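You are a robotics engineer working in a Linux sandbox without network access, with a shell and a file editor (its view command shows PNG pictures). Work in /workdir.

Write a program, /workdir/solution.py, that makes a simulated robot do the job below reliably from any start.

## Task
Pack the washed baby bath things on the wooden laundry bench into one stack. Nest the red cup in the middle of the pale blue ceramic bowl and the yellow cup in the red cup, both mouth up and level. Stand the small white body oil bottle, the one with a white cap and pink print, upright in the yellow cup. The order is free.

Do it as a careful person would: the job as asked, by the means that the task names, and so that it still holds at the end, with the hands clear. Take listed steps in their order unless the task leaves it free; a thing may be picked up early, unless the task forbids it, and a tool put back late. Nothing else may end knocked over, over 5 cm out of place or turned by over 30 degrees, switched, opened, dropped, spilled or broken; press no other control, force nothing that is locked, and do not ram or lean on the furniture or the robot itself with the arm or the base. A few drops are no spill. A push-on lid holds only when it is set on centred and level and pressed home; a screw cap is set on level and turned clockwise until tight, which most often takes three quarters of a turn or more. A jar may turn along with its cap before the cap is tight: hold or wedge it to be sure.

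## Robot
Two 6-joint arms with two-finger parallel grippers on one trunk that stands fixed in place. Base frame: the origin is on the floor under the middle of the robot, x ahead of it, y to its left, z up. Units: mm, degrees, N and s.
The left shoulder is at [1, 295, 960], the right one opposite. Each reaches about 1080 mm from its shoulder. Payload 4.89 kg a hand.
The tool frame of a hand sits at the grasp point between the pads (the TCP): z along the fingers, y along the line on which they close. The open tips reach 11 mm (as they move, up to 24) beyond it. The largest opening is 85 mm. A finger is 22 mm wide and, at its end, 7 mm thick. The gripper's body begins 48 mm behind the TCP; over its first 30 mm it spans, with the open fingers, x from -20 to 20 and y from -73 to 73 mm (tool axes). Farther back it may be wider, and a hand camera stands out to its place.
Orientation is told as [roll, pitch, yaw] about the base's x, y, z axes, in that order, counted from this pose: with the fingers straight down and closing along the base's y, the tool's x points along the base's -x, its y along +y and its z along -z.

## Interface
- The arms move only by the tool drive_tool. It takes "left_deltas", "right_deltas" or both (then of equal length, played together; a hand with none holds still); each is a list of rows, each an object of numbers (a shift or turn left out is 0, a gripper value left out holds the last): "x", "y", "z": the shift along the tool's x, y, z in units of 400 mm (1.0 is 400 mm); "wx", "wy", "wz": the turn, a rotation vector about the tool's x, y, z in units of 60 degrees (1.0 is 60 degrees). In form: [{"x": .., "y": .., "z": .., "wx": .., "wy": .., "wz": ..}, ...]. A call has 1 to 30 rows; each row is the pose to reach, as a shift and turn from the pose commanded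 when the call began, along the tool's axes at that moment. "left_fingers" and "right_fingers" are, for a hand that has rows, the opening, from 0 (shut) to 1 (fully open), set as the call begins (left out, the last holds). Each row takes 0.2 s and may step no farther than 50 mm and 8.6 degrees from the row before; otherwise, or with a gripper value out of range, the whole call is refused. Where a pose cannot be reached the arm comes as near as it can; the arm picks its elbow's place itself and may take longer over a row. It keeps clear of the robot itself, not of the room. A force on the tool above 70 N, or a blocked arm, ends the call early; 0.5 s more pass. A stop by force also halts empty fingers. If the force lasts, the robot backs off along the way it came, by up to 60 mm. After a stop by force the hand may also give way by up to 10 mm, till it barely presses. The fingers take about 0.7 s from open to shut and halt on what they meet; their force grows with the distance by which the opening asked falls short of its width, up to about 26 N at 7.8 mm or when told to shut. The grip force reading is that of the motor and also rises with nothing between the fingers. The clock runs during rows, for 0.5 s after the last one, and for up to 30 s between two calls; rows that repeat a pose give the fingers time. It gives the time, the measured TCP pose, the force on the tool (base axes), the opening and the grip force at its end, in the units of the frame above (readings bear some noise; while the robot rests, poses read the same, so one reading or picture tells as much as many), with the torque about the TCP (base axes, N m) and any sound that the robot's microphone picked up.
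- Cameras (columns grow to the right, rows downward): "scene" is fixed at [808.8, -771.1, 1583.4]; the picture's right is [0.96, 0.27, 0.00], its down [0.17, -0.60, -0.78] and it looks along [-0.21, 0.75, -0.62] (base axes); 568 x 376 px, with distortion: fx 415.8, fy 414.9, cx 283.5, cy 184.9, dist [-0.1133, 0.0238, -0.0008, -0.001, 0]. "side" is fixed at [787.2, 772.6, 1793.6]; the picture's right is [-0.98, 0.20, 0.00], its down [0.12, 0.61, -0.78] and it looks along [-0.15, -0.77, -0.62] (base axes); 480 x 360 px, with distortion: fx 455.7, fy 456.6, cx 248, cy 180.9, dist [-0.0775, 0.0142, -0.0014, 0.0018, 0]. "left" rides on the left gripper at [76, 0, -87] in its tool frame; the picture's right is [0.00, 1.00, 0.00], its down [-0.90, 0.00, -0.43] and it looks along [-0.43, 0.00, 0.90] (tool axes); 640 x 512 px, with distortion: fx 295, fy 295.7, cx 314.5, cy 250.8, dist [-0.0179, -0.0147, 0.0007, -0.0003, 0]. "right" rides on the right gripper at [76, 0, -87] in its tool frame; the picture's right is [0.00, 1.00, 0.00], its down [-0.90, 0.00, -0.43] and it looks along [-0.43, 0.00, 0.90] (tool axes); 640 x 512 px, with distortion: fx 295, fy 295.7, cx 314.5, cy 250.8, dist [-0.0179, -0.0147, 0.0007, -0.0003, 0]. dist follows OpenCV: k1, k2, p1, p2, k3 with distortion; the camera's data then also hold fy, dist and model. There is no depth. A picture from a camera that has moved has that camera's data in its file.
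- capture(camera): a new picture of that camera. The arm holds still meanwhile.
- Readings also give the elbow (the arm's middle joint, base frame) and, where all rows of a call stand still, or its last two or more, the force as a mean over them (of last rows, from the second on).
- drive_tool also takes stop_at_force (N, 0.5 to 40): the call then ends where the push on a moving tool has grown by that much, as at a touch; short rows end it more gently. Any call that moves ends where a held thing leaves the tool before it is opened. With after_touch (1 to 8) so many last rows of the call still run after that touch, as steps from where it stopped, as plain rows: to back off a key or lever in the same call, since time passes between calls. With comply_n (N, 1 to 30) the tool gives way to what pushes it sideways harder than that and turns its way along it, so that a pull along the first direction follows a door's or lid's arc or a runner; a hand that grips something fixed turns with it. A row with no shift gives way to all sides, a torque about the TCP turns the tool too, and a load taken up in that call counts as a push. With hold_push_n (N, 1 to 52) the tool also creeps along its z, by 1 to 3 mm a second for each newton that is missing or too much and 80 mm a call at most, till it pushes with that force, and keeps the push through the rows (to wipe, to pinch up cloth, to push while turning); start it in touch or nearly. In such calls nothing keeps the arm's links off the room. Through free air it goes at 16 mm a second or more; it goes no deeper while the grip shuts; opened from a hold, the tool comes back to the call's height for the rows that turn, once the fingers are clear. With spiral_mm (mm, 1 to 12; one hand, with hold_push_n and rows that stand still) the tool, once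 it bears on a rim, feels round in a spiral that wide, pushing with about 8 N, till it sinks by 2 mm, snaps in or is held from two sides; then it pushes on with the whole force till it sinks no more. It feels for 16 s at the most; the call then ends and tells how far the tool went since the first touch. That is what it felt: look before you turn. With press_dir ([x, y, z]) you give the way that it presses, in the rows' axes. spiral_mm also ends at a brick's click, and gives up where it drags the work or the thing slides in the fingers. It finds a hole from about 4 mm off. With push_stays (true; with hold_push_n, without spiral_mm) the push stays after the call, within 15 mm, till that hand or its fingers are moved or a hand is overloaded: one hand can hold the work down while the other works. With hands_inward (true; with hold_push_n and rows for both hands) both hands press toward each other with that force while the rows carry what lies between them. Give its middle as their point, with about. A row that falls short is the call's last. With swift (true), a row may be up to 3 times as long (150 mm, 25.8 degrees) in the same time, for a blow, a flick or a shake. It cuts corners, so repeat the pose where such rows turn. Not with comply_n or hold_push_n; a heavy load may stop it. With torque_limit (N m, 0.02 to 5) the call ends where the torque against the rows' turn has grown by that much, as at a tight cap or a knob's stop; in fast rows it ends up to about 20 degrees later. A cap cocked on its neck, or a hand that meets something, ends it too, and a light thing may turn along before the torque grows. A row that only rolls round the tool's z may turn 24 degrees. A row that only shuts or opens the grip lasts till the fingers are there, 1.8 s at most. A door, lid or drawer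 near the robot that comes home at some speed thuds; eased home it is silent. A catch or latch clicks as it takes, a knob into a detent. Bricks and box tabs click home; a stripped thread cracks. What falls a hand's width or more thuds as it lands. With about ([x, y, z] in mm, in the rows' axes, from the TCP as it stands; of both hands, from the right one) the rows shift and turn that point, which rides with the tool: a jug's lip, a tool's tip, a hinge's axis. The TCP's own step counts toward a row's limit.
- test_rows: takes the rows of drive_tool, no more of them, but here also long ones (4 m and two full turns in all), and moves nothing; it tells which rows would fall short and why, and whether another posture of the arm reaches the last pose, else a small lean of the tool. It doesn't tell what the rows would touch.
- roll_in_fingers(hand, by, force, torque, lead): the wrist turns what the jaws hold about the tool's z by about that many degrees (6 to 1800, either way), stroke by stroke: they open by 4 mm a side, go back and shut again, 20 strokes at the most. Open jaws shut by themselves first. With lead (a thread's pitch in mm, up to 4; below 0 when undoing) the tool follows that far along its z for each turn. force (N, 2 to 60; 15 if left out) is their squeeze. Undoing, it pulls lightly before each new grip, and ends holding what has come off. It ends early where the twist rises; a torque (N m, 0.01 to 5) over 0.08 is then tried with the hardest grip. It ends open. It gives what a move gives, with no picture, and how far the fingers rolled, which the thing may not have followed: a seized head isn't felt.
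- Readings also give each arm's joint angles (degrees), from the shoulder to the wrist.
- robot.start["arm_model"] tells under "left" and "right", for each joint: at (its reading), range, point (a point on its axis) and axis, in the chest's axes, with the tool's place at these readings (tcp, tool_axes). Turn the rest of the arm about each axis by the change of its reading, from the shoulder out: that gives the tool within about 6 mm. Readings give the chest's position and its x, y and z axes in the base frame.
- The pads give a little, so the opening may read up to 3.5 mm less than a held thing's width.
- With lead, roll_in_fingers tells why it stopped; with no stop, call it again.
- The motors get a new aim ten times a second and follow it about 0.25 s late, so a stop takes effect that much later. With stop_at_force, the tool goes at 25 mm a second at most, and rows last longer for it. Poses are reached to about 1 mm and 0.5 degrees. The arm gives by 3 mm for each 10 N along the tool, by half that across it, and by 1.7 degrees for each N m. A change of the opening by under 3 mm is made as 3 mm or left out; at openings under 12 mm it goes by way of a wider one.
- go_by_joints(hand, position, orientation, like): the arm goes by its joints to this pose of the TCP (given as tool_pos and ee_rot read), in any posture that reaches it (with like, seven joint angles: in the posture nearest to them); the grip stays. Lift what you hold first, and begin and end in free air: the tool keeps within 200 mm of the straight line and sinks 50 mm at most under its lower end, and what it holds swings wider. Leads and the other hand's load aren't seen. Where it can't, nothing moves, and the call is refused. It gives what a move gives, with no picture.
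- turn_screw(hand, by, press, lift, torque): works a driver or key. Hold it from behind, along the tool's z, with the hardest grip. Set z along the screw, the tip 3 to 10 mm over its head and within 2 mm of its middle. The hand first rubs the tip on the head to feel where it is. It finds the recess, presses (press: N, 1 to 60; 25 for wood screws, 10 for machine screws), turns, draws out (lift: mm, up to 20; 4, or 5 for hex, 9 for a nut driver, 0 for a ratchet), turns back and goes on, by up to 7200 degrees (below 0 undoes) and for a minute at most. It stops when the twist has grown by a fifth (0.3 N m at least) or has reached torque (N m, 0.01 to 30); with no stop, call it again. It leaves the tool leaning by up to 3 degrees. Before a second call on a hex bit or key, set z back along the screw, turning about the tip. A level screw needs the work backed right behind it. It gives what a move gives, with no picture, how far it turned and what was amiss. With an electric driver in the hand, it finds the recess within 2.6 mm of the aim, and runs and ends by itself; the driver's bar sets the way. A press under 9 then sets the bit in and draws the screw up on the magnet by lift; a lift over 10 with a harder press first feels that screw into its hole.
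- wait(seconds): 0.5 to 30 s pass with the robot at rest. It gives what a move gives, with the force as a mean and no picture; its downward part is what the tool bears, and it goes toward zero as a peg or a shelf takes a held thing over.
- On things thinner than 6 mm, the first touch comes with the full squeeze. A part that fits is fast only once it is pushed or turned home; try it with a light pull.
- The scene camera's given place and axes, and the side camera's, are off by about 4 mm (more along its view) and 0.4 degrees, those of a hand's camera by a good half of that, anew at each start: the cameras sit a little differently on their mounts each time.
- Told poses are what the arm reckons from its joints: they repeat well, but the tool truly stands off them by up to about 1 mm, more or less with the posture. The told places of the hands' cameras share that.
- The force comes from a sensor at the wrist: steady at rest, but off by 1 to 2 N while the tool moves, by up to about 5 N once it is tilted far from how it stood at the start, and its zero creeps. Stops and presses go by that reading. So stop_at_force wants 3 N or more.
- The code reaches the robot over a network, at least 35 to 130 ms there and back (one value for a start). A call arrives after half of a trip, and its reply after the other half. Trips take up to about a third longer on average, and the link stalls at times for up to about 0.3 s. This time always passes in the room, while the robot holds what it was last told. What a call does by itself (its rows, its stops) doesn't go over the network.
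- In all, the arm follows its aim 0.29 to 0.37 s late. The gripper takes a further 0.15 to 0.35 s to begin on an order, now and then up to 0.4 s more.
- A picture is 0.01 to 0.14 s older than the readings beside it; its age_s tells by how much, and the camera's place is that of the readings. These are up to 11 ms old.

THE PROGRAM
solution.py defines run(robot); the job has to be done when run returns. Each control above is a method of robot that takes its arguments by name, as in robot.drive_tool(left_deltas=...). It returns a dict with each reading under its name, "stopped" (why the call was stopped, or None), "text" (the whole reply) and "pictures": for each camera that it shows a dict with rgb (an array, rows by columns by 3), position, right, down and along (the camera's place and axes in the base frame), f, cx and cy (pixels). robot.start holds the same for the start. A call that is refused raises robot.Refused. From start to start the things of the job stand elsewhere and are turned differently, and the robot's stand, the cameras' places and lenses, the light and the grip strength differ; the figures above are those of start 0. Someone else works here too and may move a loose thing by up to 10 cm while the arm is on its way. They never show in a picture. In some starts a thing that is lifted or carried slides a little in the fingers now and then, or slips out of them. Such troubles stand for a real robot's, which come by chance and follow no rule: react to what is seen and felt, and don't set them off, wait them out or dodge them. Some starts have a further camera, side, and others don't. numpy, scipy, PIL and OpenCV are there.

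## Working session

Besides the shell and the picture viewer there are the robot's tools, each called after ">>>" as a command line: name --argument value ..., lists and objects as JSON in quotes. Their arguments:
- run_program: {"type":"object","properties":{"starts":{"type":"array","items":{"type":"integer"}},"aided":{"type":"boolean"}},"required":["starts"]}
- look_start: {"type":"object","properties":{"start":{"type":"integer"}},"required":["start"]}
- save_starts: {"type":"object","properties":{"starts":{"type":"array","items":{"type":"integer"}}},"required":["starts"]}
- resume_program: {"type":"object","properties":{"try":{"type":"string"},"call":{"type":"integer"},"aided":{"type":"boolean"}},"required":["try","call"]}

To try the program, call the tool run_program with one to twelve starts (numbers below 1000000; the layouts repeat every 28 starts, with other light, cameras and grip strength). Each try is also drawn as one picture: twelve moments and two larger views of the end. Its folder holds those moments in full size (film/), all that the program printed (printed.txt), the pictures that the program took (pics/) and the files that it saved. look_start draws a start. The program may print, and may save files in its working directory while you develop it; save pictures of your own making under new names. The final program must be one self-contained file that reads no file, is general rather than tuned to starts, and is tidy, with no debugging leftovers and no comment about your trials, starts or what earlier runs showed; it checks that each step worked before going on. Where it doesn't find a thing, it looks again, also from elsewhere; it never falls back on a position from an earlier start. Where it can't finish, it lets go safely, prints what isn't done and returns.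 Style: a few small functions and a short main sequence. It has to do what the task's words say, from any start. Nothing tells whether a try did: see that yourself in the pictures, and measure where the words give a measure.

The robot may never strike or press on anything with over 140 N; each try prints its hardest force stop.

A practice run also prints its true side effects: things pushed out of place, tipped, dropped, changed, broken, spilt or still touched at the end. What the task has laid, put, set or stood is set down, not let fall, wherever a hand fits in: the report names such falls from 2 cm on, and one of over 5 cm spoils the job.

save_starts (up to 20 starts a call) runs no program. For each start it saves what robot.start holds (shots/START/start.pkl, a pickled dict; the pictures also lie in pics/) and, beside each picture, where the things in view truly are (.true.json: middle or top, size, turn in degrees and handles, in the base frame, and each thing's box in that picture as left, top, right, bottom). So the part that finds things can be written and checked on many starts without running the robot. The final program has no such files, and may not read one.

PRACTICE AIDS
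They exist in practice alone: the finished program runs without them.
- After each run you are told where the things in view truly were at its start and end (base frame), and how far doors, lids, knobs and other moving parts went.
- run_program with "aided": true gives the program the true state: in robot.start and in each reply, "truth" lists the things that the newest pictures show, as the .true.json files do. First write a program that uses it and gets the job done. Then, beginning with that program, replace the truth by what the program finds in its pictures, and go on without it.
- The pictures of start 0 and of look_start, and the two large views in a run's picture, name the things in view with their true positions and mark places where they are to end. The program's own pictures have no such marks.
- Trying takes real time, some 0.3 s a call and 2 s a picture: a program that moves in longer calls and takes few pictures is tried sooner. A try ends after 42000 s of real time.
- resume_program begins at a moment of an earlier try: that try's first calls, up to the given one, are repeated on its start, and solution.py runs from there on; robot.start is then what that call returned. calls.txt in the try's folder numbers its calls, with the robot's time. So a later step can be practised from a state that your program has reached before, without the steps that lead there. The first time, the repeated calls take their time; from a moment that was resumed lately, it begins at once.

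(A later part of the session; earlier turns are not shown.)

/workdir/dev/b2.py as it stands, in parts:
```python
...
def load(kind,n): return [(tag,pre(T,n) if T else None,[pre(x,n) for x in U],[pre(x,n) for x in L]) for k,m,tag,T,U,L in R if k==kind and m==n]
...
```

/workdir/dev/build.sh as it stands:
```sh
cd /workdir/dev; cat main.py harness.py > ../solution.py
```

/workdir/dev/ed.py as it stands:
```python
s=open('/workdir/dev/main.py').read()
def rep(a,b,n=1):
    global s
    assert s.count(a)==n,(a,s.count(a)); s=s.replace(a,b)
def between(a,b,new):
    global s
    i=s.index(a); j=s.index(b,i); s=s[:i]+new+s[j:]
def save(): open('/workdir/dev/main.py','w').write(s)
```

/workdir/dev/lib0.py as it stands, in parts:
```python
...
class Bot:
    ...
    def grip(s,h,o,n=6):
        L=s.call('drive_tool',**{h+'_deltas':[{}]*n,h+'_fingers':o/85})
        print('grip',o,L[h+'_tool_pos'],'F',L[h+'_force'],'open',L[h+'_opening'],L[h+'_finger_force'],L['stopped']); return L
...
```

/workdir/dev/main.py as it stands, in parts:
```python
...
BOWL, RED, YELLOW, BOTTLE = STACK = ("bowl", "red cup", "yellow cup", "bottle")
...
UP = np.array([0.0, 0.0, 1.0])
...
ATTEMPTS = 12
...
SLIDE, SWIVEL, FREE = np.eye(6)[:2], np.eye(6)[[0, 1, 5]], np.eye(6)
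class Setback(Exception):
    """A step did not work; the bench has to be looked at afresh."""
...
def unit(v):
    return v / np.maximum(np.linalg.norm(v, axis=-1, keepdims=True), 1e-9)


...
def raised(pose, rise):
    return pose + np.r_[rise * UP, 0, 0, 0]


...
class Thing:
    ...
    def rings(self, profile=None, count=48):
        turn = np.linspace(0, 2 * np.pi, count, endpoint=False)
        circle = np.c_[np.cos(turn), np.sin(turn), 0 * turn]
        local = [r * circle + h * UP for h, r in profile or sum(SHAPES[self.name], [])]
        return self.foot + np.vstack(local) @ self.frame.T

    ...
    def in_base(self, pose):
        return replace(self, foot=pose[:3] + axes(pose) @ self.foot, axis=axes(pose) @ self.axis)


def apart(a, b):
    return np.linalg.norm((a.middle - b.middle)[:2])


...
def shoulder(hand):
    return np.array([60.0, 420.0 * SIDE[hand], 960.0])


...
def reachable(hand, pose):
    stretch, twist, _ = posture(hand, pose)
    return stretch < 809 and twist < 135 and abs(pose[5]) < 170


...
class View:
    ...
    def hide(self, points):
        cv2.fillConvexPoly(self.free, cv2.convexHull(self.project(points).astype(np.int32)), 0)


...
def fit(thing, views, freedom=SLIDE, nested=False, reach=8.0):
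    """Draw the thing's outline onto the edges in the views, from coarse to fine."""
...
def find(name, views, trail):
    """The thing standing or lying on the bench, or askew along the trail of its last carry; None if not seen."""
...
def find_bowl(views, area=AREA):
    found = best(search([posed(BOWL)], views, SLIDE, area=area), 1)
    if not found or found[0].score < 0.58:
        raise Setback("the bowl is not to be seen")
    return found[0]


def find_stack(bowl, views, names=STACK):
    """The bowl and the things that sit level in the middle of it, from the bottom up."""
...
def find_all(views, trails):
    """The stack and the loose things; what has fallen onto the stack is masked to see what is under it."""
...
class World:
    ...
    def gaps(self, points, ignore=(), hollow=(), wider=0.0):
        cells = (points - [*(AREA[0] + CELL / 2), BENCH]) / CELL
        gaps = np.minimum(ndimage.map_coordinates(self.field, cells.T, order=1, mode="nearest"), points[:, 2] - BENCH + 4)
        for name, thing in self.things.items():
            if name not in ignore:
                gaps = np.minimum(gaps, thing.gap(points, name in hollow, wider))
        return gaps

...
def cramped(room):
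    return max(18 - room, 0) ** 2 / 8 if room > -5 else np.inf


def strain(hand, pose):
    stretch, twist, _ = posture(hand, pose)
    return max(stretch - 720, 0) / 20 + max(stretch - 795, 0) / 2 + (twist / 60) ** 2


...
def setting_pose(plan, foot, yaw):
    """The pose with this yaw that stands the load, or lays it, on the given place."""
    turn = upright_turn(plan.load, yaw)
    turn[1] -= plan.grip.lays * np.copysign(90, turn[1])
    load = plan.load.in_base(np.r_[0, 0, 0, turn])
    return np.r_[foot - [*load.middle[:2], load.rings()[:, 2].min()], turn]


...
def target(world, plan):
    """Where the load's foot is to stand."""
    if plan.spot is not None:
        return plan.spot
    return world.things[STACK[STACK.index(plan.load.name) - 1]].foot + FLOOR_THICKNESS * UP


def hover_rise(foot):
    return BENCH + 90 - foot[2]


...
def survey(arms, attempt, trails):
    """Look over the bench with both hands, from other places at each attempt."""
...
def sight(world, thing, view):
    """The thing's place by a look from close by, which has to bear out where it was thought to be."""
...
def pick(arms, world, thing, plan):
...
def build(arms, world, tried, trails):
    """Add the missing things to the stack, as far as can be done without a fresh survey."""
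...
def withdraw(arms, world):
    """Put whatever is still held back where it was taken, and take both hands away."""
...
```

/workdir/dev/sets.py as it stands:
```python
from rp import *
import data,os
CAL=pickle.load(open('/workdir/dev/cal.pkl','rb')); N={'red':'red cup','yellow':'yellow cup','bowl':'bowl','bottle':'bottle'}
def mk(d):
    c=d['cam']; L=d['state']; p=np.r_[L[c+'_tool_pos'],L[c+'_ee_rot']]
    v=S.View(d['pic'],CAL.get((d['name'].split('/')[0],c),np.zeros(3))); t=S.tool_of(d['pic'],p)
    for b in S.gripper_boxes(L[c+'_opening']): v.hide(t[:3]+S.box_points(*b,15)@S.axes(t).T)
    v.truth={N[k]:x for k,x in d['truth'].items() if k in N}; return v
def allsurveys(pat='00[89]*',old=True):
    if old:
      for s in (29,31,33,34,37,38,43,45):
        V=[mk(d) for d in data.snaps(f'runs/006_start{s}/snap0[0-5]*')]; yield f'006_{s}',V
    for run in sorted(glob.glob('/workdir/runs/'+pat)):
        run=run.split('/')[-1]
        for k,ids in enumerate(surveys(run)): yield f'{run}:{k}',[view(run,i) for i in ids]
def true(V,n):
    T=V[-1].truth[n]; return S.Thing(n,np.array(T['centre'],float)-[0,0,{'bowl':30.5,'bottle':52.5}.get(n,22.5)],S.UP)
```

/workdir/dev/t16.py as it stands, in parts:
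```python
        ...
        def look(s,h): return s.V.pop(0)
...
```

```bash
cd /workdir/runs; for s in 142 147; do echo == $s; grep -B3 -A400 'DROP' 014_start$s/log.txt | grep -vE 'snap' | cut -c1-220 | head -48; done
```

```text
== 142
pick 
   61 t145 right [683.7, -377.8, 953.8] [0.4, 70.0, 30.4] Fz -2.8 open 61.6 19.8  
          * yellow cup [659.0, -392.0, 949.0, 80]
!! DROP yellow cup -80
   62 t147 right [683.6, -377.7, 953.9] [0.4, 70.1, 30.4] Fz -2.6 open 76.5 0.0  
          * yellow cup [632.0, -144.0, 31.0, 76]
   63 t148 right [668.5, -378.3, 1014.6] [0.4, 70.0, 30.4] Fz -2.7 open 76.5 0.1  
          * yellow cup [558.0, -181.0, 28.0, 84]
   64 t151 right [668.5, -378.3, 1014.4] [0.4, 70.0, 30.4] Fz -2.8 open 54.5 0.1  
   65 t155 right [430.2, -480.5, 1200.0] [-0.1, 0.1, 0.4] Fz 0.0 open 54.5 0.0  
   66 t158 right [430.4, -480.6, 1199.9] [-0.1, 0.1, -0.1] Fz 0.1 open 85.2 0.1  
   67 t161 left [616.2, 211.1, 1259.9] [0.1, -15.0, 0.4] Fz 0.2 open 85.2 0.0  
   69 t162 left [644.4, 139.7, 1261.0] [0.0, -15.0, -0.1] Fz 0.1 open 85.2 0.1  
   71 t164 left [710.0, 170.3, 1260.0] [0.0, -15.0, -0.1] Fz 0.1 open 85.2 0.1  
   73 t168 left [430.0, 478.7, 1198.9] [-0.3, -0.1, -0.1] Fz 0.3 open 85.2 0.0  
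   74 t171 right [613.8, -200.2, 1260.6] [0.1, -15.0, 0.3] Fz 0.5 open 85.2 0.0  
   76 t173 right [645.4, -129.3, 1259.9] [0.0, -14.9, -0.3] Fz 0.7 open 85.2 0.0  
   78 t174 right [709.7, -160.6, 1260.4] [0.0, -15.0, 0.2] Fz 0.7 open 85.2 0.0  
   80 t179 right [430.0, -479.2, 1199.2] [-0.1, -0.2, 0.1] Fz 0.0 open 85.2 0.1  
survey (['bowl', 'red cup'], ['bowl@[692.0, 58.0, 930.0] tilt 0 sc 0.96 err [-2.1, -0.5, 0.5]', 'red cup@[691.0, 58.0, 926.0] tilt 0 sc 0.86 err [-3.1, -0.2, -0.5]', 'yellow cup@[822.0, -131.0, 922.0] tilt 68 sc 0.42 err
plan_transfer ('yellow cup', 'right', 111.6, [844.0, -134.0, 936.0, 9.0, 8.0, 1.0], array([ 762.5, -127.5,  900. ]), 'grip', 45, -60.0, 'room', -3.7)
   81 t192 right [430.1, -479.1, 1199.2] [-0.1, -0.2, 0.1] Fz -0.2 open 80.4 0.2  
   82 t199 right [783.0, -157.3, 1147.2] [9.3, 7.5, 1.1] Fz -0.9 open 80.4 0.1  
   83 t202 right [843.9, -133.3, 980.8] [9.3, 7.7, 1.1] Fz -0.4 open 80.4 0.1  
sight yellow cup@[831.0, -132.0, 922.0] tilt 68 sc 0.42 err [273.6, 50.3, 893.7]
   85 t204 right [852.1, -133.1, 940.4] [8.9, 7.5, 1.0] Fz 1.2 open 80.4 0.8 stopped in row 4 (right hand): the force on the tool changed by as much as was asked; the commanded pose now l 
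!! pick the right hand did not get where it was sent
   86 t211 right [430.5, -481.3, 1198.8] [0.4, 0.1, -0.1] Fz 0.0 open 80.4 0.1  
   87 t213 right [430.6, -481.3, 1198.8] [0.4, 0.1, -0.1] Fz 0.1 open 85.2 0.1  
   88 t217 left [695.2, 139.4, 1188.9] [0.1, -14.7, 0.0] Fz 0.2 open 85.2 0.0  
   90 t218 left [724.8, 70.9, 1190.6] [-0.1, -15.3, 0.1] Fz 0.1 open 85.2 0.0  
   92 t220 left [790.1, 99.7, 1190.0] [-0.1, -15.1, 0.0] Fz 0.1 open 85.2 0.0  
   94 t225 left [429.9, 480.4, 1201.5] [0.0, 0.1, -0.2] Fz 0.0 open 85.2 0.1  
   95 t228 right [694.9, -269.6, 1188.8] [-0.1, -14.8, -0.1] Fz 0.6 open 85.2 0.1  
   97 t230 right [724.4, -199.8, 1190.3] [-0.2, -15.3, 0.4] Fz 0.6 open 85.2 0.1  
   99 t231 right [790.5, -230.3, 1189.4] [0.0, -14.8, -0.1] Fz 0.4 open 85.2 0.0  
   101 t235 right [429.3, -479.7, 1199.8] [0.2, -0.1, 0.0] Fz 0.2 open 85.2 0.1  
survey (['bowl', 'red cup'], ['bowl@[692.0, 57.0, 930.0] tilt 0 sc 0.98 err [-2.1, -0.7, 0.5]', 'red cup@[692.0, 57.0, 926.0] tilt 0 sc 0.92 err [-2.4, -0.8, -0.5]', 'bottle@[899.0, -55.0, 955.0] tilt 0 sc 0.82 err [-1.2
   102 t250 left [645.2, 139.9, 1259.9] [0.2, -15.0, -0.1] Fz 0.7 open 85.2 0.0  
   104 t252 left [676.1, 70.7, 1260.1] [0.2, -15.0, -0.1] Fz 0.5 open 85.2 0.0  
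   106 t253 left [739.8, 100.2, 1260.0] [-0.4, -14.9, 0.5] Fz 0.5 open 85.2 0.0  
   108 t258 left [431.0, 481.1, 1200.2] [0.1, -0.2, -0.2] Fz 0.3 open 85.2 0.0  
   109 t261 right [645.6, -270.5, 1260.0] [-0.2, -14.9, 0.0] Fz 1.0 open 85.2 0.0  
   111 t262 right [674.4, -200.0, 1260.0] [0.1, -15.0, -0.1] Fz 0.5 open 85.2 0.0  
   113 t264 right [740.3, -229.9, 1260.5] [0.2, -14.9, -0.2] Fz 0.5 open 85.2 0.1  
   115 t268 right [431.5, -481.7, 1199.3] [-0.1, -0.2, 0.3] Fz -0.5 open 85.2 0.0  
survey (['bowl', 'red cup'], ['bowl@[692.0, 57.0, 930.0] tilt 0 sc 0.97 err [-2.2, -1.0, 0.5]', 'red cup@[691.0, 57.0, 926.0] tilt 0 sc 0.87 err [-3.5, -0.7, -0.5]', 'bottle@[898.0, -55.0, 955.0] tilt 0 sc 0.84 err [-1.7
   116 t286 left [644.9, 80.1, 1240.9] [-0.1, -14.9, 0.1] Fz 0.4 open 85.2 0.1  
== 147
pick 
   94 t225 left [689.6, 29.9, 1063.1] [0.1, -35.1, -14.9] Fz -0.2 open 29.6 25.0  
          * bottle [697.0, 27.0, 1041.0, 0]
!! DROP bottle 14
   95 t227 left [689.6, 29.9, 1063.1] [0.1, -35.1, -14.9] Fz 0.4 open 44.4 0.0  
          * red cup [677.0, 28.0, 927.0, 0]
          * yellow cup [676.0, 28.0, 931.0, 0]
          * bottle [421.0, -4.0, 15.0, 91]
   96 t229 left [689.2, 29.9, 1123.2] [0.1, -35.0, -14.8] Fz -0.7 open 44.4 0.0  
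          * bottle [408.0, -2.0, 14.0, 91]
   97 t231 left [689.2, 29.9, 1123.2] [0.1, -35.1, -14.8] Fz -0.4 open 22.4 0.2  
   98 t236 left [430.9, 480.0, 1198.9] [0.0, -0.1, -0.2] Fz 0.1 open 22.4 0.1  
   99 t239 left [430.9, 480.0, 1198.9] [0.0, -0.1, -0.2] Fz 0.2 open 85.2 0.1  
   100 t243 left [695.7, 140.6, 1190.2] [0.0, -14.9, 0.1] Fz -0.4 open 85.2 0.1  
   102 t245 left [724.3, 69.9, 1190.1] [0.1, -15.0, 0.1] Fz -0.3 open 85.2 0.0  
   104 t246 left [790.3, 99.9, 1190.3] [-0.1, -15.3, -0.4] Fz -0.4 open 85.2 0.1  
   106 t251 left [428.4, 478.1, 1200.7] [-0.2, 0.1, 0.2] Fz -0.1 open 85.2 0.1  
   107 t255 right [695.8, -271.0, 1189.5] [0.1, -15.0, -0.1] Fz -0.1 open 85.2 0.1  
   109 t256 right [725.4, -199.8, 1190.1] [0.1, -15.0, -0.1] Fz -0.4 open 85.2 0.0  
   111 t258 right [789.0, -230.6, 1190.0] [0.1, -15.0, -0.1] Fz 0.2 open 85.2 0.2  
   113 t262 right [430.7, -480.6, 1200.9] [0.0, 0.0, 0.3] Fz -0.3 open 85.2 0.1  
survey (['bowl', 'red cup', 'yellow cup'], ['bowl@[678.0, 28.0, 930.0] tilt 0 sc 0.97 err [-1.7, 0.6, 0.5]', 'red cup@[675.0, 28.0, 926.0] tilt 0 sc 0.63 err [-1.7, 0.2, -0.5]', 'yellow cup@[675.0, 28.0, 930.0] tilt 0 sc
   114 t279 left [644.8, 139.6, 1258.5] [0.3, -14.8, 0.0] Fz -0.5 open 85.2 0.1  
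   116 t280 left [675.0, 70.6, 1261.0] [-0.3, -15.2, 0.1] Fz -0.5 open 85.2 0.1  
   118 t282 left [740.0, 100.1, 1259.5] [0.3, -14.9, -0.1] Fz -0.3 open 85.2 0.1  
   120 t287 left [430.4, 479.8, 1198.9] [0.1, 0.0, -0.3] Fz 0.1 open 85.2 0.0  
   121 t290 right [645.8, -270.5, 1259.4] [-0.2, -14.9, -0.2] Fz 0.1 open 85.2 0.1  
   123 t291 right [675.3, -200.2, 1260.5] [0.2, -14.9, 0.1] Fz -0.1 open 85.2 0.0  
   125 t293 right [739.7, -230.3, 1259.6] [-0.4, -15.1, -0.2] Fz 0.1 open 85.2 0.0  
   127 t297 right [430.7, -480.1, 1198.7] [0.2, -0.2, 0.0] Fz 0.0 open 85.2 0.0  
survey (['bowl', 'red cup', 'yellow cup'], ['bowl@[678.0, 28.0, 930.0] tilt 0 sc 0.97 err [-1.8, 0.7, 0.5]', 'red cup@[675.0, 29.0, 926.0] tilt 0 sc 0.52 err [-2.2, 0.6, -0.5]', 'yellow cup@[675.0, 29.0, 930.0] tilt 0 sc
   128 t311 left [646.5, 81.0, 1242.1] [-0.4, -14.8, 0.6] Fz -0.1 open 85.2 0.1  
   130 t312 left [674.2, 10.4, 1240.0] [0.2, -15.3, -0.5] Fz -0.5 open 85.2 0.0  
   132 t314 left [740.4, 40.4, 1239.5] [0.1, -15.2, 0.0] Fz -0.4 open 85.2 0.1  
   134 t319 left [428.0, 478.5, 1200.1] [-0.2, 0.3, 0.2] Fz -0.2 open 85.2 0.1  
   135 t322 right [644.6, -330.0, 1240.0] [0.1, -14.7, 0.0] Fz -0.1 open 85.2 0.1  
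   137 t323 right [674.6, -260.0, 1240.9] [0.0, -15.2, 0.1] Fz 0.3 open 85.2 0.0  
   139 t325 right [739.9, -289.7, 1239.8] [0.0, -15.1, 0.1] Fz 0.1 open 85.2 0.1  
   141 t329 right [429.5, -479.7, 1200.8] [0.2, -0.1, -0.1] Fz 0.0 open 85.2 0.0  
survey (['bowl', 'red cup', 'yellow cup'], ['bowl@[678.0, 27.0, 930.0] tilt 0 sc 0.97 err [-1.9, 0.2, 0.5]', 'red cup@[675.0, 28.0, 926.0] tilt 0 sc 0.52 err [-2.2, 0.1, -0.5]', 'yellow cup@[675.0, 29.0, 930.0] tilt 0 sc
   142 t342 left [615.5, 210.1, 1260.3] [-0.3, -15.0, 0.0] Fz -0.1 open 85.2 0.1  
   144 t343 left [644.8, 140.3, 1260.4] [0.2, -15.1, -0.1] Fz -0.3 open 85.2 0.1  
   146 t345 left [709.7, 170.3, 1259.4] [0.2, -15.1, -0.1] Fz -0.1 open 85.2 0.1  
   148 t349 left [429.6, 479.0, 1200.2] [-0.4, -0.1, -0.1] Fz -0.1 open 85.2 0.1  
   149 t352 right [615.0, -199.6, 1258.9] [-0.2, -14.7, -0.1] Fz -0.7 open 85.2 0.0  
   151 t354 right [645.2, -130.2, 1260.6] [0.0, -15.2, 0.3] Fz -0.2 open 85.2 0.0  
   153 t356 right [709.6, -159.9, 1259.9] [0.1, -15.0, -0.2] Fz -0.4 open 85.2 0.1  
   155 t360 right [430.4, -480.0, 1199.8] [0.2, -0.2, 0.3] Fz -0.2 open 85.2 0.1  
```

```bash
cd /workdir/runs; for s in 131 139 134 140; do echo == $s; grep -A900 'DROP' 014_start$s/log.txt | grep -E '^(plan_transfer|!! [sD]|lower|sight|watch_load|          \*)|force on' | cut -c1-170 | head -$([ $s = 131 ] && echo 70 || echo 36); done
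```

```text
== 131
!! DROP red cup 40
          * red cup [736.0, -8.0, 937.0, 82]
plan_transfer ('red cup', 'left', 68.6, [715.0, -21.0, 940.0, 0.0, 59.0, -147.0], None, 'grip', 45, -20.0, 'room', -4.5)
sight red cup@[738.0, -6.0, 935.0] tilt 79 sc 0.74 err [1.9, 2.5, -2.5]
   51 t119 left [716.7, -19.8, 974.1] [-0.6, 59.3, -147.0] Fz 0.4 open 85.1 0.0 stopped in row 2 (left hand): the force on the tool changed by as much as was asked; the c
          * bowl [735.0, -9.0, 930.0, 0]
          * red cup [736.0, -13.0, 937.0, 84]
plan_transfer ('red cup', 'right', 127.5, [740.0, -7.0, 945.0, -10.0, 3.0, 36.0], array([ 677.5, -107.5,  900. ]), 'grip', 16, 85.0, 'room', -1.1)
sight red cup@[737.0, -12.0, 934.0] tilt 82 sc 0.90 err [1.7, 0.8, -3.1]
   71 t174 right [741.1, -7.0, 948.4] [-9.9, 2.7, 35.5] Fz -0.8 open 76.8 0.0 stopped in row 4 (right hand): the force on the tool changed by as much as was asked; the co
plan_transfer ('red cup', 'left', 130.5, [738.0, -9.0, 946.0, -0.0, -18.0, 37.0], array([847.5,  82.5, 900. ]), 'grip', 16, 70.0, 'room', -1.3)
sight red cup@[737.0, -11.0, 935.0] tilt 88 sc 0.80 err [1.5, 2.4, -2.5]
!! sight the red cup is not where it was
plan_transfer ('red cup', 'left', 130.0, [740.0, -11.0, 945.0, 0.0, 13.0, -144.0], array([ 687.5, -112.5,  900. ]), 'grip', 16, -70.0, 'room', -1.1)
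sight red cup@[734.0, -15.0, 934.0] tilt 83 sc 0.82 err [-2.5, -0.1, -3.0]
sight red cup@[733.0, -17.0, 934.0] tilt 83 sc 0.54 err [-3.1, -0.9, -3.0]
          * red cup [735.0, -14.0, 937.0, 84]
          * red cup [735.0, -14.0, 1006.0, 84]
          * red cup [699.0, -91.0, 1028.0, 90]
          * red cup [688.0, -114.0, 1030.0, 91]
watch_load red cup@[688.0, -114.0, 1030.0] tilt 91 sc 0.73 err [0.1, 0.5, 0.3]
   119 t307 left [687.3, -113.7, 943.8] [0.1, 18.2, 90.1] Fz 0.2 open 69.2 41.4 stopped in row 23 (left hand): the force on the tool changed by as much as was asked; the 
          * red cup [687.0, -113.0, 935.0, 89]
lower (True, -1.9, [687.5, -114.0, 945.7, -0.0, 18.5, 90.0])
          * red cup [687.0, -111.0, 933.0, 84]
plan_transfer ('red cup', 'right', 69.3, [686.0, -86.0, 934.0, 0.0, 65.0, 91.0], None, 'grip', 45, -20.0, 'room', -4.8)
sight red cup@[688.0, -113.0, 930.0] tilt 85 sc 0.91 err [1.1, -1.7, -2.6]
   141 t363 right [687.6, -85.9, 971.9] [0.0, 64.0, 91.4] Fz 1.3 open 85.1 0.0 stopped in row 2 (right hand): the force on the tool changed by as much as was asked; the c
plan_transfer ('red cup', 'left', 81.0, [685.0, -116.0, 941.0, 10.0, -13.0, -93.0], array([ 687.5, -187.5,  900. ]), 'grip', 16, 70.0, 'room', 20.5)
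sight red cup@[688.0, -112.0, 930.0] tilt 84 sc 0.92 err [1.5, -0.7, -3.5]
!! sight the red cup is not where it was
plan_transfer ('red cup', 'right', 83.3, [687.0, -115.0, 942.0, -0.0, -15.0, -89.0], array([ 732.5, -147.5,  900. ]), 'grip', 16, 70.0, 'room', 18.4)
sight red cup@[688.0, -114.0, 931.0] tilt 85 sc 0.93 err [1.0, -2.6, -2.4]
!! sight the red cup is not where it was
plan_transfer ('red cup', 'right', 82.6, [689.0, -121.0, 941.0, -10.0, 15.0, -91.0], array([ 687.5, -172.5,  900. ]), 'grip', 16, 100.0, 'room', 20.2)
sight red cup@[687.0, -113.0, 929.0] tilt 85 sc 0.94 err [0.4, -2.2, -3.7]
sight red cup@[687.0, -115.0, 929.0] tilt 85 sc 0.64 err [0.2, -4.4, -3.7]
          * red cup [688.0, -110.0, 1003.0, 84]
          * red cup [685.0, -173.0, 1030.0, 89]
watch_load red cup@[685.0, -173.0, 1031.0] tilt 87 sc 0.79 err [0.3, -0.4, 1.0]
   210 t534 right [696.8, -170.0, 947.3] [-0.2, 7.4, 15.0] Fz -0.2 open 66.0 40.6 stopped in row 21 (right hand): the force on the tool changed by as much as was asked; t
          * red cup [686.0, -172.0, 937.0, 91]
lower (True, 1.5, [697.5, -169.9, 945.8, 0.0, 7.2, 15.0])
          * red cup [685.0, -167.0, 933.0, 83]
plan_transfer ('red cup', 'left', 5.9, [659.0, -174.0, 933.0, -0.0, 63.0, -162.0], None, 'grip', 45, -20.0, 'room', 22.6)
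plan_transfer ('red cup', 'left', 21.0, [660.0, -175.0, 933.0, -0.0, 63.0, -163.0], None, 'grip', 45, -20.0, 'room', 21.1)
plan_transfer ('red cup', 'left', 21.1, [663.0, -173.0, 932.0, 30.0, 57.0, -128.0], None, 'grip', 45, -20.0, 'room', 7.6)
sight red cup@[686.0, -165.0, 929.0] tilt 83 sc 0.92 err [1.8, 1.5, -3.6]
sight red cup@[685.0, -164.0, 929.0] tilt 83 sc 0.76 err [1.2, 1.9, -3.6]
          * red cup [684.0, -164.0, 933.0, 84]
          * red cup [684.0, -165.0, 977.0, 84]
          * red cup [717.0, -36.0, 1032.0, 17]
          * red cup [732.0, -12.0, 1014.0, 1]
watch_load red cup@[735.0, -13.0, 1012.0] tilt 1 sc 0.00 err [3.0, -1.0, -1.6]
   278 t712 left [736.1, -11.6, 949.3] [-8.4, -20.3, -30.3] Fz -0.9 open 69.7 23.9 stopped in row 22 (left hand): the force on the tool changed by as much as was asked; t
          * red cup [733.0, -10.0, 929.0, 1]
lower (True, 0.4, [735.6, -11.1, 948.9, -8.5, -20.2, -30.0])
          * bowl [736.0, -9.0, 930.0, 0]
          * red cup [734.0, -7.0, 927.0, 0]
plan_transfer ('yellow cup', 'right', 0.3, [676.0, -315.0, 951.0, 0.0, -10.0, 0.0], None, 'grip', 45, -10.0, 'room', 40.3)
sight yellow cup@[678.0, -314.0, 922.0] tilt 0 sc 0.92 err [0.1, -1.4, -0.5]
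sight yellow cup@[679.0, -314.0, 922.0] tilt 0 sc 0.88 err [0.9, -1.1, -0.5]
          * yellow cup [678.0, -315.0, 923.0, 0]
          * yellow cup [678.0, -314.0, 968.0, 1]
          * yellow cup [735.0, -7.0, 1013.0, 0]
watch_load yellow cup@[735.0, -7.0, 1012.0] tilt 0 sc 0.00 err [-0.5, -0.3, -0.6]
   293 t746 right [732.2, -8.9, 969.5] [0.1, -10.0, 14.9] Fz 1.3 open 63.2 40.9 stopped in row 16 (right hand): the force on the tool changed by as much as was asked; the
          * yellow cup [733.0, -9.0, 941.0, 0]
lower (True, 10.4, [731.9, -9.1, 959.1, 0.0, -10.0, 15.0])
          * yellow cup [734.0, -8.0, 931.0, 0]
== 139
!! DROP red cup 28
          * red cup [708.0, -24.0, 937.0, 82]
plan_transfer ('red cup', 'right', 63.6, [682.0, -34.0, 946.0, -0.0, -61.0, 22.0], None, 'grip', 45, 20.0, 'room', -4.4)
!! sight the red cup is not where it was
plan_transfer ('red cup', 'left', 65.5, [685.0, -31.0, 943.0, -8.0, 63.0, -158.0], None, 'grip', 45, -20.0, 'room', -3.3)
plan_transfer ('red cup', 'left', 82.7, [686.0, -32.0, 944.0, -8.0, 61.0, -158.0], None, 'grip', 45, -20.0, 'room', -3.8)
plan_transfer ('red cup', 'left', 95.8, [685.0, -32.0, 944.0, -8.0, 62.0, -159.0], None, 'grip', 45, -20.0, 'room', -3.4)
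plan_transfer ('red cup', 'left', 64.8, [682.0, -34.0, 946.0, -0.0, -61.0, 21.0], None, 'grip', 45, 20.0, 'room', -4.5)
!! sight the red cup is not where it was
plan_transfer ('red cup', 'left', 110.1, [685.0, -31.0, 944.0, -8.0, 63.0, -158.0], None, 'grip', 45, -20.0, 'room', -3.3)
plan_transfer ('red cup', 'right', 81.2, [683.0, -33.0, 946.0, -0.0, -62.0, 22.0], None, 'grip', 45, 20.0, 'room', -4.8)
!! sight the red cup is not where it was
plan_transfer ('red cup', 'left', 80.8, [682.0, -33.0, 946.0, -0.0, -61.0, 22.0], None, 'grip', 45, 20.0, 'room', -4.7)
!! sight the red cup is not where it was
plan_transfer ('red cup', 'right', 94.1, [682.0, -34.0, 946.0, -0.0, -61.0, 21.0], None, 'grip', 45, 20.0, 'room', -4.5)
!! sight the red cup is not where it was
plan_transfer ('red cup', 'right', 109.1, [684.0, -32.0, 947.0, -0.0, -22.0, 21.0], array([ 677.5, -132.5,  900. ]), 'grip', 45, 60.0, 'room', -3.7)
!! sight the red cup is not where it was
plan_transfer ('red cup', 'left', 96.3, [682.0, -33.0, 946.0, -0.0, -61.0, 22.0], None, 'grip', 45, 20.0, 'room', -4.8)
!! sight the red cup is not where it was
== 134
!! DROP bottle 20
          * red cup [706.0, 34.0, 927.0, 0]
          * bottle [723.0, 39.0, 964.0, 34]
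plan_transfer ('yellow cup', 'right', 121.6, [814.0, -129.0, 932.0, -10.0, -17.0, -6.0], array([ 767.5, -117.5,  900. ]), 'grip', 16, -85.0, 'room', -0.2)
sight yellow cup@[825.0, -130.0, 921.0] tilt 68 sc 0.36 err [118.1, -163.7, -10.0]
!! sight the yellow cup is not where it was
plan_transfer ('bottle', 'left', 12.7, [731.0, 41.0, 990.0, 0.0, -6.0, 18.0], None, 'grip', 68, -35.0, 'room', 9.6)
sight bottle@[721.0, 38.0, 971.0] tilt 29 sc 0.69 err [-2.8, -1.3, 4.3]
sight bottle@[718.0, 37.0, 971.0] tilt 29 sc 0.59 err [-5.8, -2.4, 4.3]
          * bottle [723.0, 39.0, 1044.0, 34]
          * bottle [711.0, 33.0, 1040.0, 5]
watch_load bottle@[714.0, 31.0, 1043.0] tilt 7 sc 0.62 err [2.2, -1.5, 0.5]
          * bottle [705.0, 36.0, 1041.0, 3]
watch_load bottle@[707.0, 34.0, 1045.0] tilt 0 sc 0.62 err [2.4, -1.5, 1.0]
   124 t314 left [693.5, 38.4, 988.7] [0.5, -42.0, -15.4] Fz 2.0 open 29.2 24.3 stopped in row 20 (left hand): the force on the tool changed by as much as was asked; the 
          * bottle [705.0, 36.0, 965.0, 4]
lower (True, 1.5, [693.5, 38.1, 987.2, -0.0, -41.9, -15.0])
          * bottle [708.0, 38.0, 964.0, 0]
== 140
!! DROP red cup -80
          * red cup [847.0, 29.0, 930.0, 16]
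plan_transfer ('red cup', 'right', 1.0, [845.0, 20.0, 954.0, 14.0, -27.0, 14.0], None, 'grip', 45, -20.0, 'room', 24.8)
sight red cup@[847.0, 29.0, 930.0] tilt 15 sc 0.85 err [-0.3, -0.0, -0.4]
sight red cup@[847.0, 30.0, 930.0] tilt 15 sc 0.89 err [-0.1, 0.6, -0.4]
          * red cup [846.0, 29.0, 974.0, 16]
          * red cup [636.0, 6.0, 1011.0, 1]
watch_load red cup@[635.0, 5.0, 1011.0] tilt 0 sc 0.00 err [-0.6, -0.5, 0.4]
   57 t141 right [635.2, 6.4, 953.2] [0.0, -20.2, 30.1] Fz 2.1 open 73.3 40.1 stopped in row 21 (right hand): the force on the tool changed by as much as was asked; the c
          * red cup [636.0, 7.0, 927.0, 1]
lower (True, 1.2, [634.3, 6.6, 952.0, 0.0, -20.0, 30.0])
plan_transfer ('yellow cup', 'right', 0.0, [664.0, -336.0, 951.0, 0.0, 0.0, 0.0], None, 'grip', 45, 0.0, 'room', 42.1)
sight yellow cup@[664.0, -335.0, 922.0] tilt 0 sc 0.96 err [-0.7, -0.6, -0.5]
sight yellow cup@[664.0, -334.0, 922.0] tilt 0 sc 0.92 err [-0.6, -0.1, -0.5]
          * yellow cup [665.0, -335.0, 967.0, 1]
          * yellow cup [637.0, 7.0, 1014.0, 0]
watch_load yellow cup@[636.0, 6.0, 1014.0] tilt 0 sc 0.00 err [-0.6, -0.6, -0.4]
   70 t169 right [635.7, 5.2, 968.4] [0.1, -0.2, 30.1] Fz 1.1 open 60.8 25.1 stopped in row 17 (right hand): the force on the tool changed by as much as was asked; the co
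          * yellow cup [637.0, 6.0, 940.0, 0]
lower (True, 9.2, [635.6, 5.9, 959.2, 0.0, 0.0, 30.0])
          * yellow cup [637.0, 7.0, 931.0, 0]
plan_transfer ('bottle', 'right', 0.0, [644.0, -155.0, 976.0, 0.0, 0.0, 10.0], None, 'grip', 68, 0.0, 'room', 45.2)
sight bottle@[644.0, -153.0, 955.0] tilt 0 sc 0.77 err [-0.9, -1.4, 0.5]
sight bottle@[644.0, -152.0, 955.0] tilt 0 sc 0.75 err [-0.8, -0.4, 0.5]
          * bottle [645.0, -154.0, 952.0, 0]
          * bottle [645.0, -154.0, 1032.0, 1]
          * bottle [639.0, 6.0, 1043.0, 0]
watch_load bottle@[637.0, 6.0, 1046.0] tilt 0 sc 0.00 err [-1.8, 0.3, 0.2]
   83 t196 right [636.9, 5.3, 988.0] [-0.3, 0.2, 30.5] Fz 0.7 open 28.9 24.9 stopped in row 20 (right hand): the force on the tool changed by as much as was asked; the co
          * bottle [639.0, 5.0, 965.0, 1]
lower (True, 0.2, [636.7, 5.8, 987.8, 0.0, 0.0, 30.0])
```

```bash
cd /workdir/dev; python - <<'E'
from ed import rep,between,save
between('def find_all','# ---------------------------------------------------------------- the room','''def find_all(views, trails):
    """The stack and the loose things; what has fallen onto the stack is masked to see what is under it."""
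    bowl, names, loose = find_bowl(views), list(STACK), []
    while len(stack := find_stack(bowl, views, names)) < len(names):
        name = names.pop()
        if thing := find(name, views, trails.get(name)):
            loose.append(thing)
            for view in views if apart(thing, bowl) < bowl.radius else []:
                view.hide(thing.rings())
    return stack, loose


''')
rep('from itertools import product, takewhile','from itertools import product')
rep('def find_stack(bowl, views, names=STACK):','def find_stack(bowl, views, names):')
rep('views, FREE, doubt, around','views, FREE, doubt + 0.04, around')
rep('if room > -5 else','if room > -2.5 else')
between('def sight(','def pick(','''def sight(world, thing, view):
    """The thing's place by a look from close by, which has to bear out where it was thought to be."""
    upright = thing.tilt < 1
    freedom = SLIDE if upright else SWIVEL
    seen = fit(thing, [view], freedom, reach=5)
    if seen.score < (0.35 if upright and thing.name != BOTTLE else 0.53) or apart(seen, thing) > 14:
        raise Setback(f"the {thing.name} is not where it was")
    return fit(seen, [view] + world.views, freedom, reach=3) if thing.name == BOTTLE else seen


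''')
rep('    if apart(sight(world, thing, arms.look(hand)), thing) > 5:','    if thing.tilt < 1 and apart(sight(world, thing, arms.look(hand)), thing) > 5:')
between('def setting_yaw','def with_pick','''def laying_cost(world, plan, pose):
    """A load is laid best with room round it and ahead of it, pointing at the robot."""
    thing = plan.load.in_base(raised(pose, 14))
    ahead = thing.middle + [90 * thing.axis + 30 * UP, 150 * thing.axis + 70 * UP]
    room = min(world.gaps(thing.rings(count=12), [thing.name]).min(), world.gaps(ahead, [thing.name]).min() - 35)
    return cramped(room) + 20 + 20 * thing.axis[:2] @ unit((thing.middle - shoulder(plan.hand))[:2])


def setting_yaw(world, plan):
    """The cost and the yaw of the best way to set the load down."""
    hand, name, foot = plan.hand, plan.load.name, target(world, plan)
    stack = world.stacked if plan.spot is None else []
    options = dict(ignore=[name] + (stack if name != BOTTLE else []), hollow=stack)
    ways = [(np.inf, 0)]
    for yaw in range(-165, 166, 15):
        pose = setting_pose(plan, foot, yaw)
        above = raised(pose, hover_rise(foot))
        if reachable(hand, pose) and reachable(hand, above):
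            cost = cramped(world.room(hand, pose, plan.grip.release, **options)) + strain(hand, above)
            ways.append((cost + (laying_cost(world, plan, pose) if plan.grip.lays else 0), yaw))
    return min(ways)


''')
between('    for attempt in range(ATTEMPTS + 2):','        except (Setback','''    for attempt in range(ATTEMPTS):
        try:
            withdraw(arms, world)
            world = survey(arms, attempt, trails)
            missing = STACK[len(world.stacked):]
            if not missing:
                print("The stack is complete.")
                return
            if attempt < ATTEMPTS - 2:
                build(arms, world, tried, trails)
''')
rep('ATTEMPTS = 12','ATTEMPTS = 14')
save()
E
python t16.py 013_131:1 013_133:1 013_134:1 013_138:2 013_139:1 013_139:2 014_134:2 014_142:2 014_131:1 014_131:5 014_139:1 014_139:2 014_139:3 014_139:4 014_140:1 2>&1 | grep -vE '^   (bottle left|yellow cup right) [0-9]\.'
```

```text
013_131:1 ['bowl'] [('bowl', [-2.0, -0.0, 0.0], 0, 0, 0.95), ('bottle', [-2.0, 1.0, 3.0], 0, 0, 0.83), ('yellow cup', [-1.0, -2.0, -0.0], 0, 0, 0.88), ('red cup', [-1.0, 2.0, -2.0], 84, 84, 0.44)] 14.6 242
   red cup right 122.4 [736.  -8. 946.  -0. -14.  46.] [ 682.5 -112.5  900. ] grip 16 70.0 -0.4 0.3
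013_133:1 ['bowl', 'red cup'] [('bowl', [-1.0, 1.0, 0.0], 0, 0, 0.95), ('red cup', [-1.0, -0.0, -0.0], 0, 0, 0.76), ('bottle', [-0.0, 1.0, 3.0], 0, 0, 0.62), ('yellow cup', [-1.0, 1.0, -0.0], 58, 57, 0.72)] 12.5 307
   yellow cup left 24.7 [713. -61. 978.   0.  58.  64.] None grip 45 0.0 4.5 0.3
013_134:1 ['bowl', 'red cup', 'yellow cup'] [('bowl', [-0.0, -1.0, 0.0], 0, 0, 0.84), ('red cup', [-1.0, 0.0, -0.0], 0, 0, 0.55), ('yellow cup', [-0.0, -0.0, -0.0], 0, 0, 0.82), ('bottle', [2.0, 1.0, -2.0], 88, 89, 0.62)] 11.7 313
   bottle left 57.1 [743.  37. 973. -14.  43.  31.] None grip 68 -45.0 -1.6 0.4
013_138:2 ['bowl', 'red cup', 'yellow cup'] [('bowl', [-1.0, -1.0, 0.0], 0, 0, 0.96), ('red cup', [-1.0, 0.0, -0.0], 0, 0, 0.54), ('yellow cup', [0.0, -0.0, -0.0], 0, 0, 0.91), ('bottle', [2.0, -1.0, 1.0], 90, 92, 0.67)] 12.1 314
   bottle right 87.5 [781. -63. 934.  -0. -10.  -6.] [ 692.5 -117.5  900. ] grip 14 -100.0 13.6 0.7
013_139:1 ['bowl'] [('bowl', [-2.0, -1.0, 0.0], 0, 0, 0.95), ('bottle', [-5.0, -0.0, 3.0], 0, 0, 0.7), ('yellow cup', [-1.0, 1.0, -0.0], 0, 0, 0.88), ('red cup', [-3.0, -2.0, 4.0], 82, 83, 0.45)] 13.7 314
   red cup right 124.9 [710. -26. 951.  -0. -12.  17.] [ 677.5 -137.5  900. ] grip 16 70.0 -0.7 0.3
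   bottle right 3.8 [ 935. -244.  976.    0.  -15.   10.] None grip 68 -15.0 28.4 0.5
013_139:2 ['bowl'] [('bowl', [-3.0, -1.0, 0.0], 0, 0, 0.94), ('bottle', [-4.0, 0.0, 3.0], 0, 0, 0.72), ('yellow cup', [-1.0, 1.0, -0.0], 0, 0, 0.9), ('red cup', [-3.0, -0.0, 4.0], 83, 83, 0.53)] 11.9 315
   red cup right 120.9 [710. -25. 951.  -0. -13.  17.] [ 667.5 -127.5  900. ] grip 16 70.0 -0.1 0.2
   bottle right 3.8 [ 936. -243.  976.    0.  -15.   10.] None grip 68 -15.0 27.5 0.6
014_134:2 ['bowl', 'red cup', 'yellow cup'] [('bowl', [-0.0, -1.0, 0.0], 0, 0, 0.85), ('red cup', [-0.0, -1.0, -0.0], 0, 0, 0.59), ('yellow cup', [0.0, -1.0, -0.0], 0, 0, 0.86), ('bottle', [1.0, -1.0, 1.0], 34, 34, 0.47)] 10.6 324
   bottle right 25.9 [727.  39. 982.   0. -31.  14.] None grip 68 -65.0 6.9 0.5
014_142:2 ['bowl', 'red cup'] [('bowl', [-2.0, -0.0, 0.0], 0, 0, 0.96), ('red cup', [-3.0, -0.0, -0.0], 0, 0, 0.86), ('bottle', [-1.0, -0.0, 3.0], 0, 0, 0.87)] 10.8 324
   'yellow cup'
014_131:1 ['bowl'] [('bowl', [-1.0, -1.0, 0.0], 0, 0, 0.94), ('bottle', [-2.0, 1.0, 3.0], 0, 0, 0.83), ('yellow cup', [-0.0, -2.0, -0.0], 0, 0, 0.88), ('red cup', [0.0, 2.0, -4.0], 81, 82, 0.48)] 12.7 326
   red cup right 128.3 [741.  -7. 944.  10. -11.  29.] [ 702.5 -117.5  900. ] grip 16 70.0 -1.5 0.3
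014_131:5 ['bowl'] [('bowl', [-2.0, -0.0, 0.0], 0, 0, 0.96), ('bottle', [-2.0, 1.0, 3.0], 0, 0, 0.84), ('yellow cup', [-1.0, -2.0, -0.0], 0, 0, 0.87), ('red cup', [-1.0, 0.0, 0.0], 81, 84, 0.71)] 12.7 326
   red cup left 81.0 [ 685. -115.  944.   10.  -11.  -92.] [ 687.5 -177.5  900. ] grip 16 70.0 22.8 0.3
014_139:1 ['bowl'] [('bowl', [-2.0, -1.0, 0.0], 0, 0, 0.95), ('bottle', [-5.0, -0.0, 3.0], 0, 0, 0.7), ('yellow cup', [-1.0, 1.0, -0.0], 0, 0, 0.9), ('red cup', [-2.0, -1.0, 4.0], 81, 82, 0.44)] 12.9 326
   red cup right 116.0 [710. -23. 952.  -0. -11.  22.] [ 682.5 -157.5  900. ] grip 16 70.0 1.7 0.4
   bottle right 3.8 [ 935. -244.  976.    0.  -15.   10.] None grip 68 -15.0 27.5 0.6
014_139:2 ['bowl'] [('bowl', [-3.0, -1.0, 0.0], 0, 0, 0.94), ('bottle', [-4.0, 0.0, 3.0], 0, 0, 0.71), ('yellow cup', [-1.0, 1.0, -0.0], 0, 0, 0.9), ('red cup', [-3.0, 1.0, 4.0], 83, 82, 0.54)] 14.2 326
   red cup right 118.8 [709. -22. 952.  -0. -13.  22.] [ 667.5 -127.5  900. ] grip 16 70.0 0.6 0.4
   bottle right 3.8 [ 936. -243.  976.    0.  -15.   10.] None grip 68 -15.0 27.5 0.5
014_139:3 ['bowl'] [('bowl', [-2.0, -0.0, 0.0], 0, 0, 0.96), ('bottle', [-4.0, 0.0, 3.0], 0, 0, 0.68), ('yellow cup', [-1.0, 1.0, -0.0], 0, 0, 0.91), ('red cup', [-2.0, 0.0, 3.0], 82, 82, 0.54)] 14.2 326
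   red cup right 122.2 [709. -22. 952.  -0. -12.  22.] [ 737.5 -227.5  900. ] grip 16 70.0 1.0 0.4
   bottle right 3.8 [ 936. -243.  976.    0.  -15.   10.] None grip 68 -15.0 27.2 0.5
014_139:4 ['bowl'] [('bowl', [-2.0, -1.0, 0.0], 0, 0, 0.95), ('bottle', [-5.0, 0.0, 3.0], 0, 0, 0.72), ('yellow cup', [-1.0, 1.0, -0.0], 0, 0, 0.92), ('red cup', [-2.0, -0.0, 5.0], 82, 82, 0.51)] 12.7 326
   red cup right 114.3 [709. -23. 953.  -0. -12.  21.] [ 677.5 -132.5  900. ] grip 16 70.0 1.4 0.3
   bottle right 3.8 [ 935. -243.  976.    0.  -15.   10.] None grip 68 -15.0 28.8 0.5
014_140:1 ['bowl'] [('bowl', [-1.0, -3.0, 0.0], 0, 0, 0.98), ('bottle', [-1.0, -3.0, 3.0], 0, 0, 0.74), ('yellow cup', [-1.0, -2.0, -0.0], 0, 0, 0.87), ('red cup', [-0.0, -3.0, -0.0], 15, 16, 0.7)] 12.7 326
   red cup right 1.0 [845.  20. 954.  14. -27.  14.] None grip 45 -20.0 24.8 1.0
   bottle right 0.0 [ 644. -155.  976.    0.    0.   10.] None grip 68 0.0 44.2 1.2
```

```bash
cd /workdir; cp dev/main.py dev/main_v4.py; sh dev/build.sh
```

```text
(no output)
```

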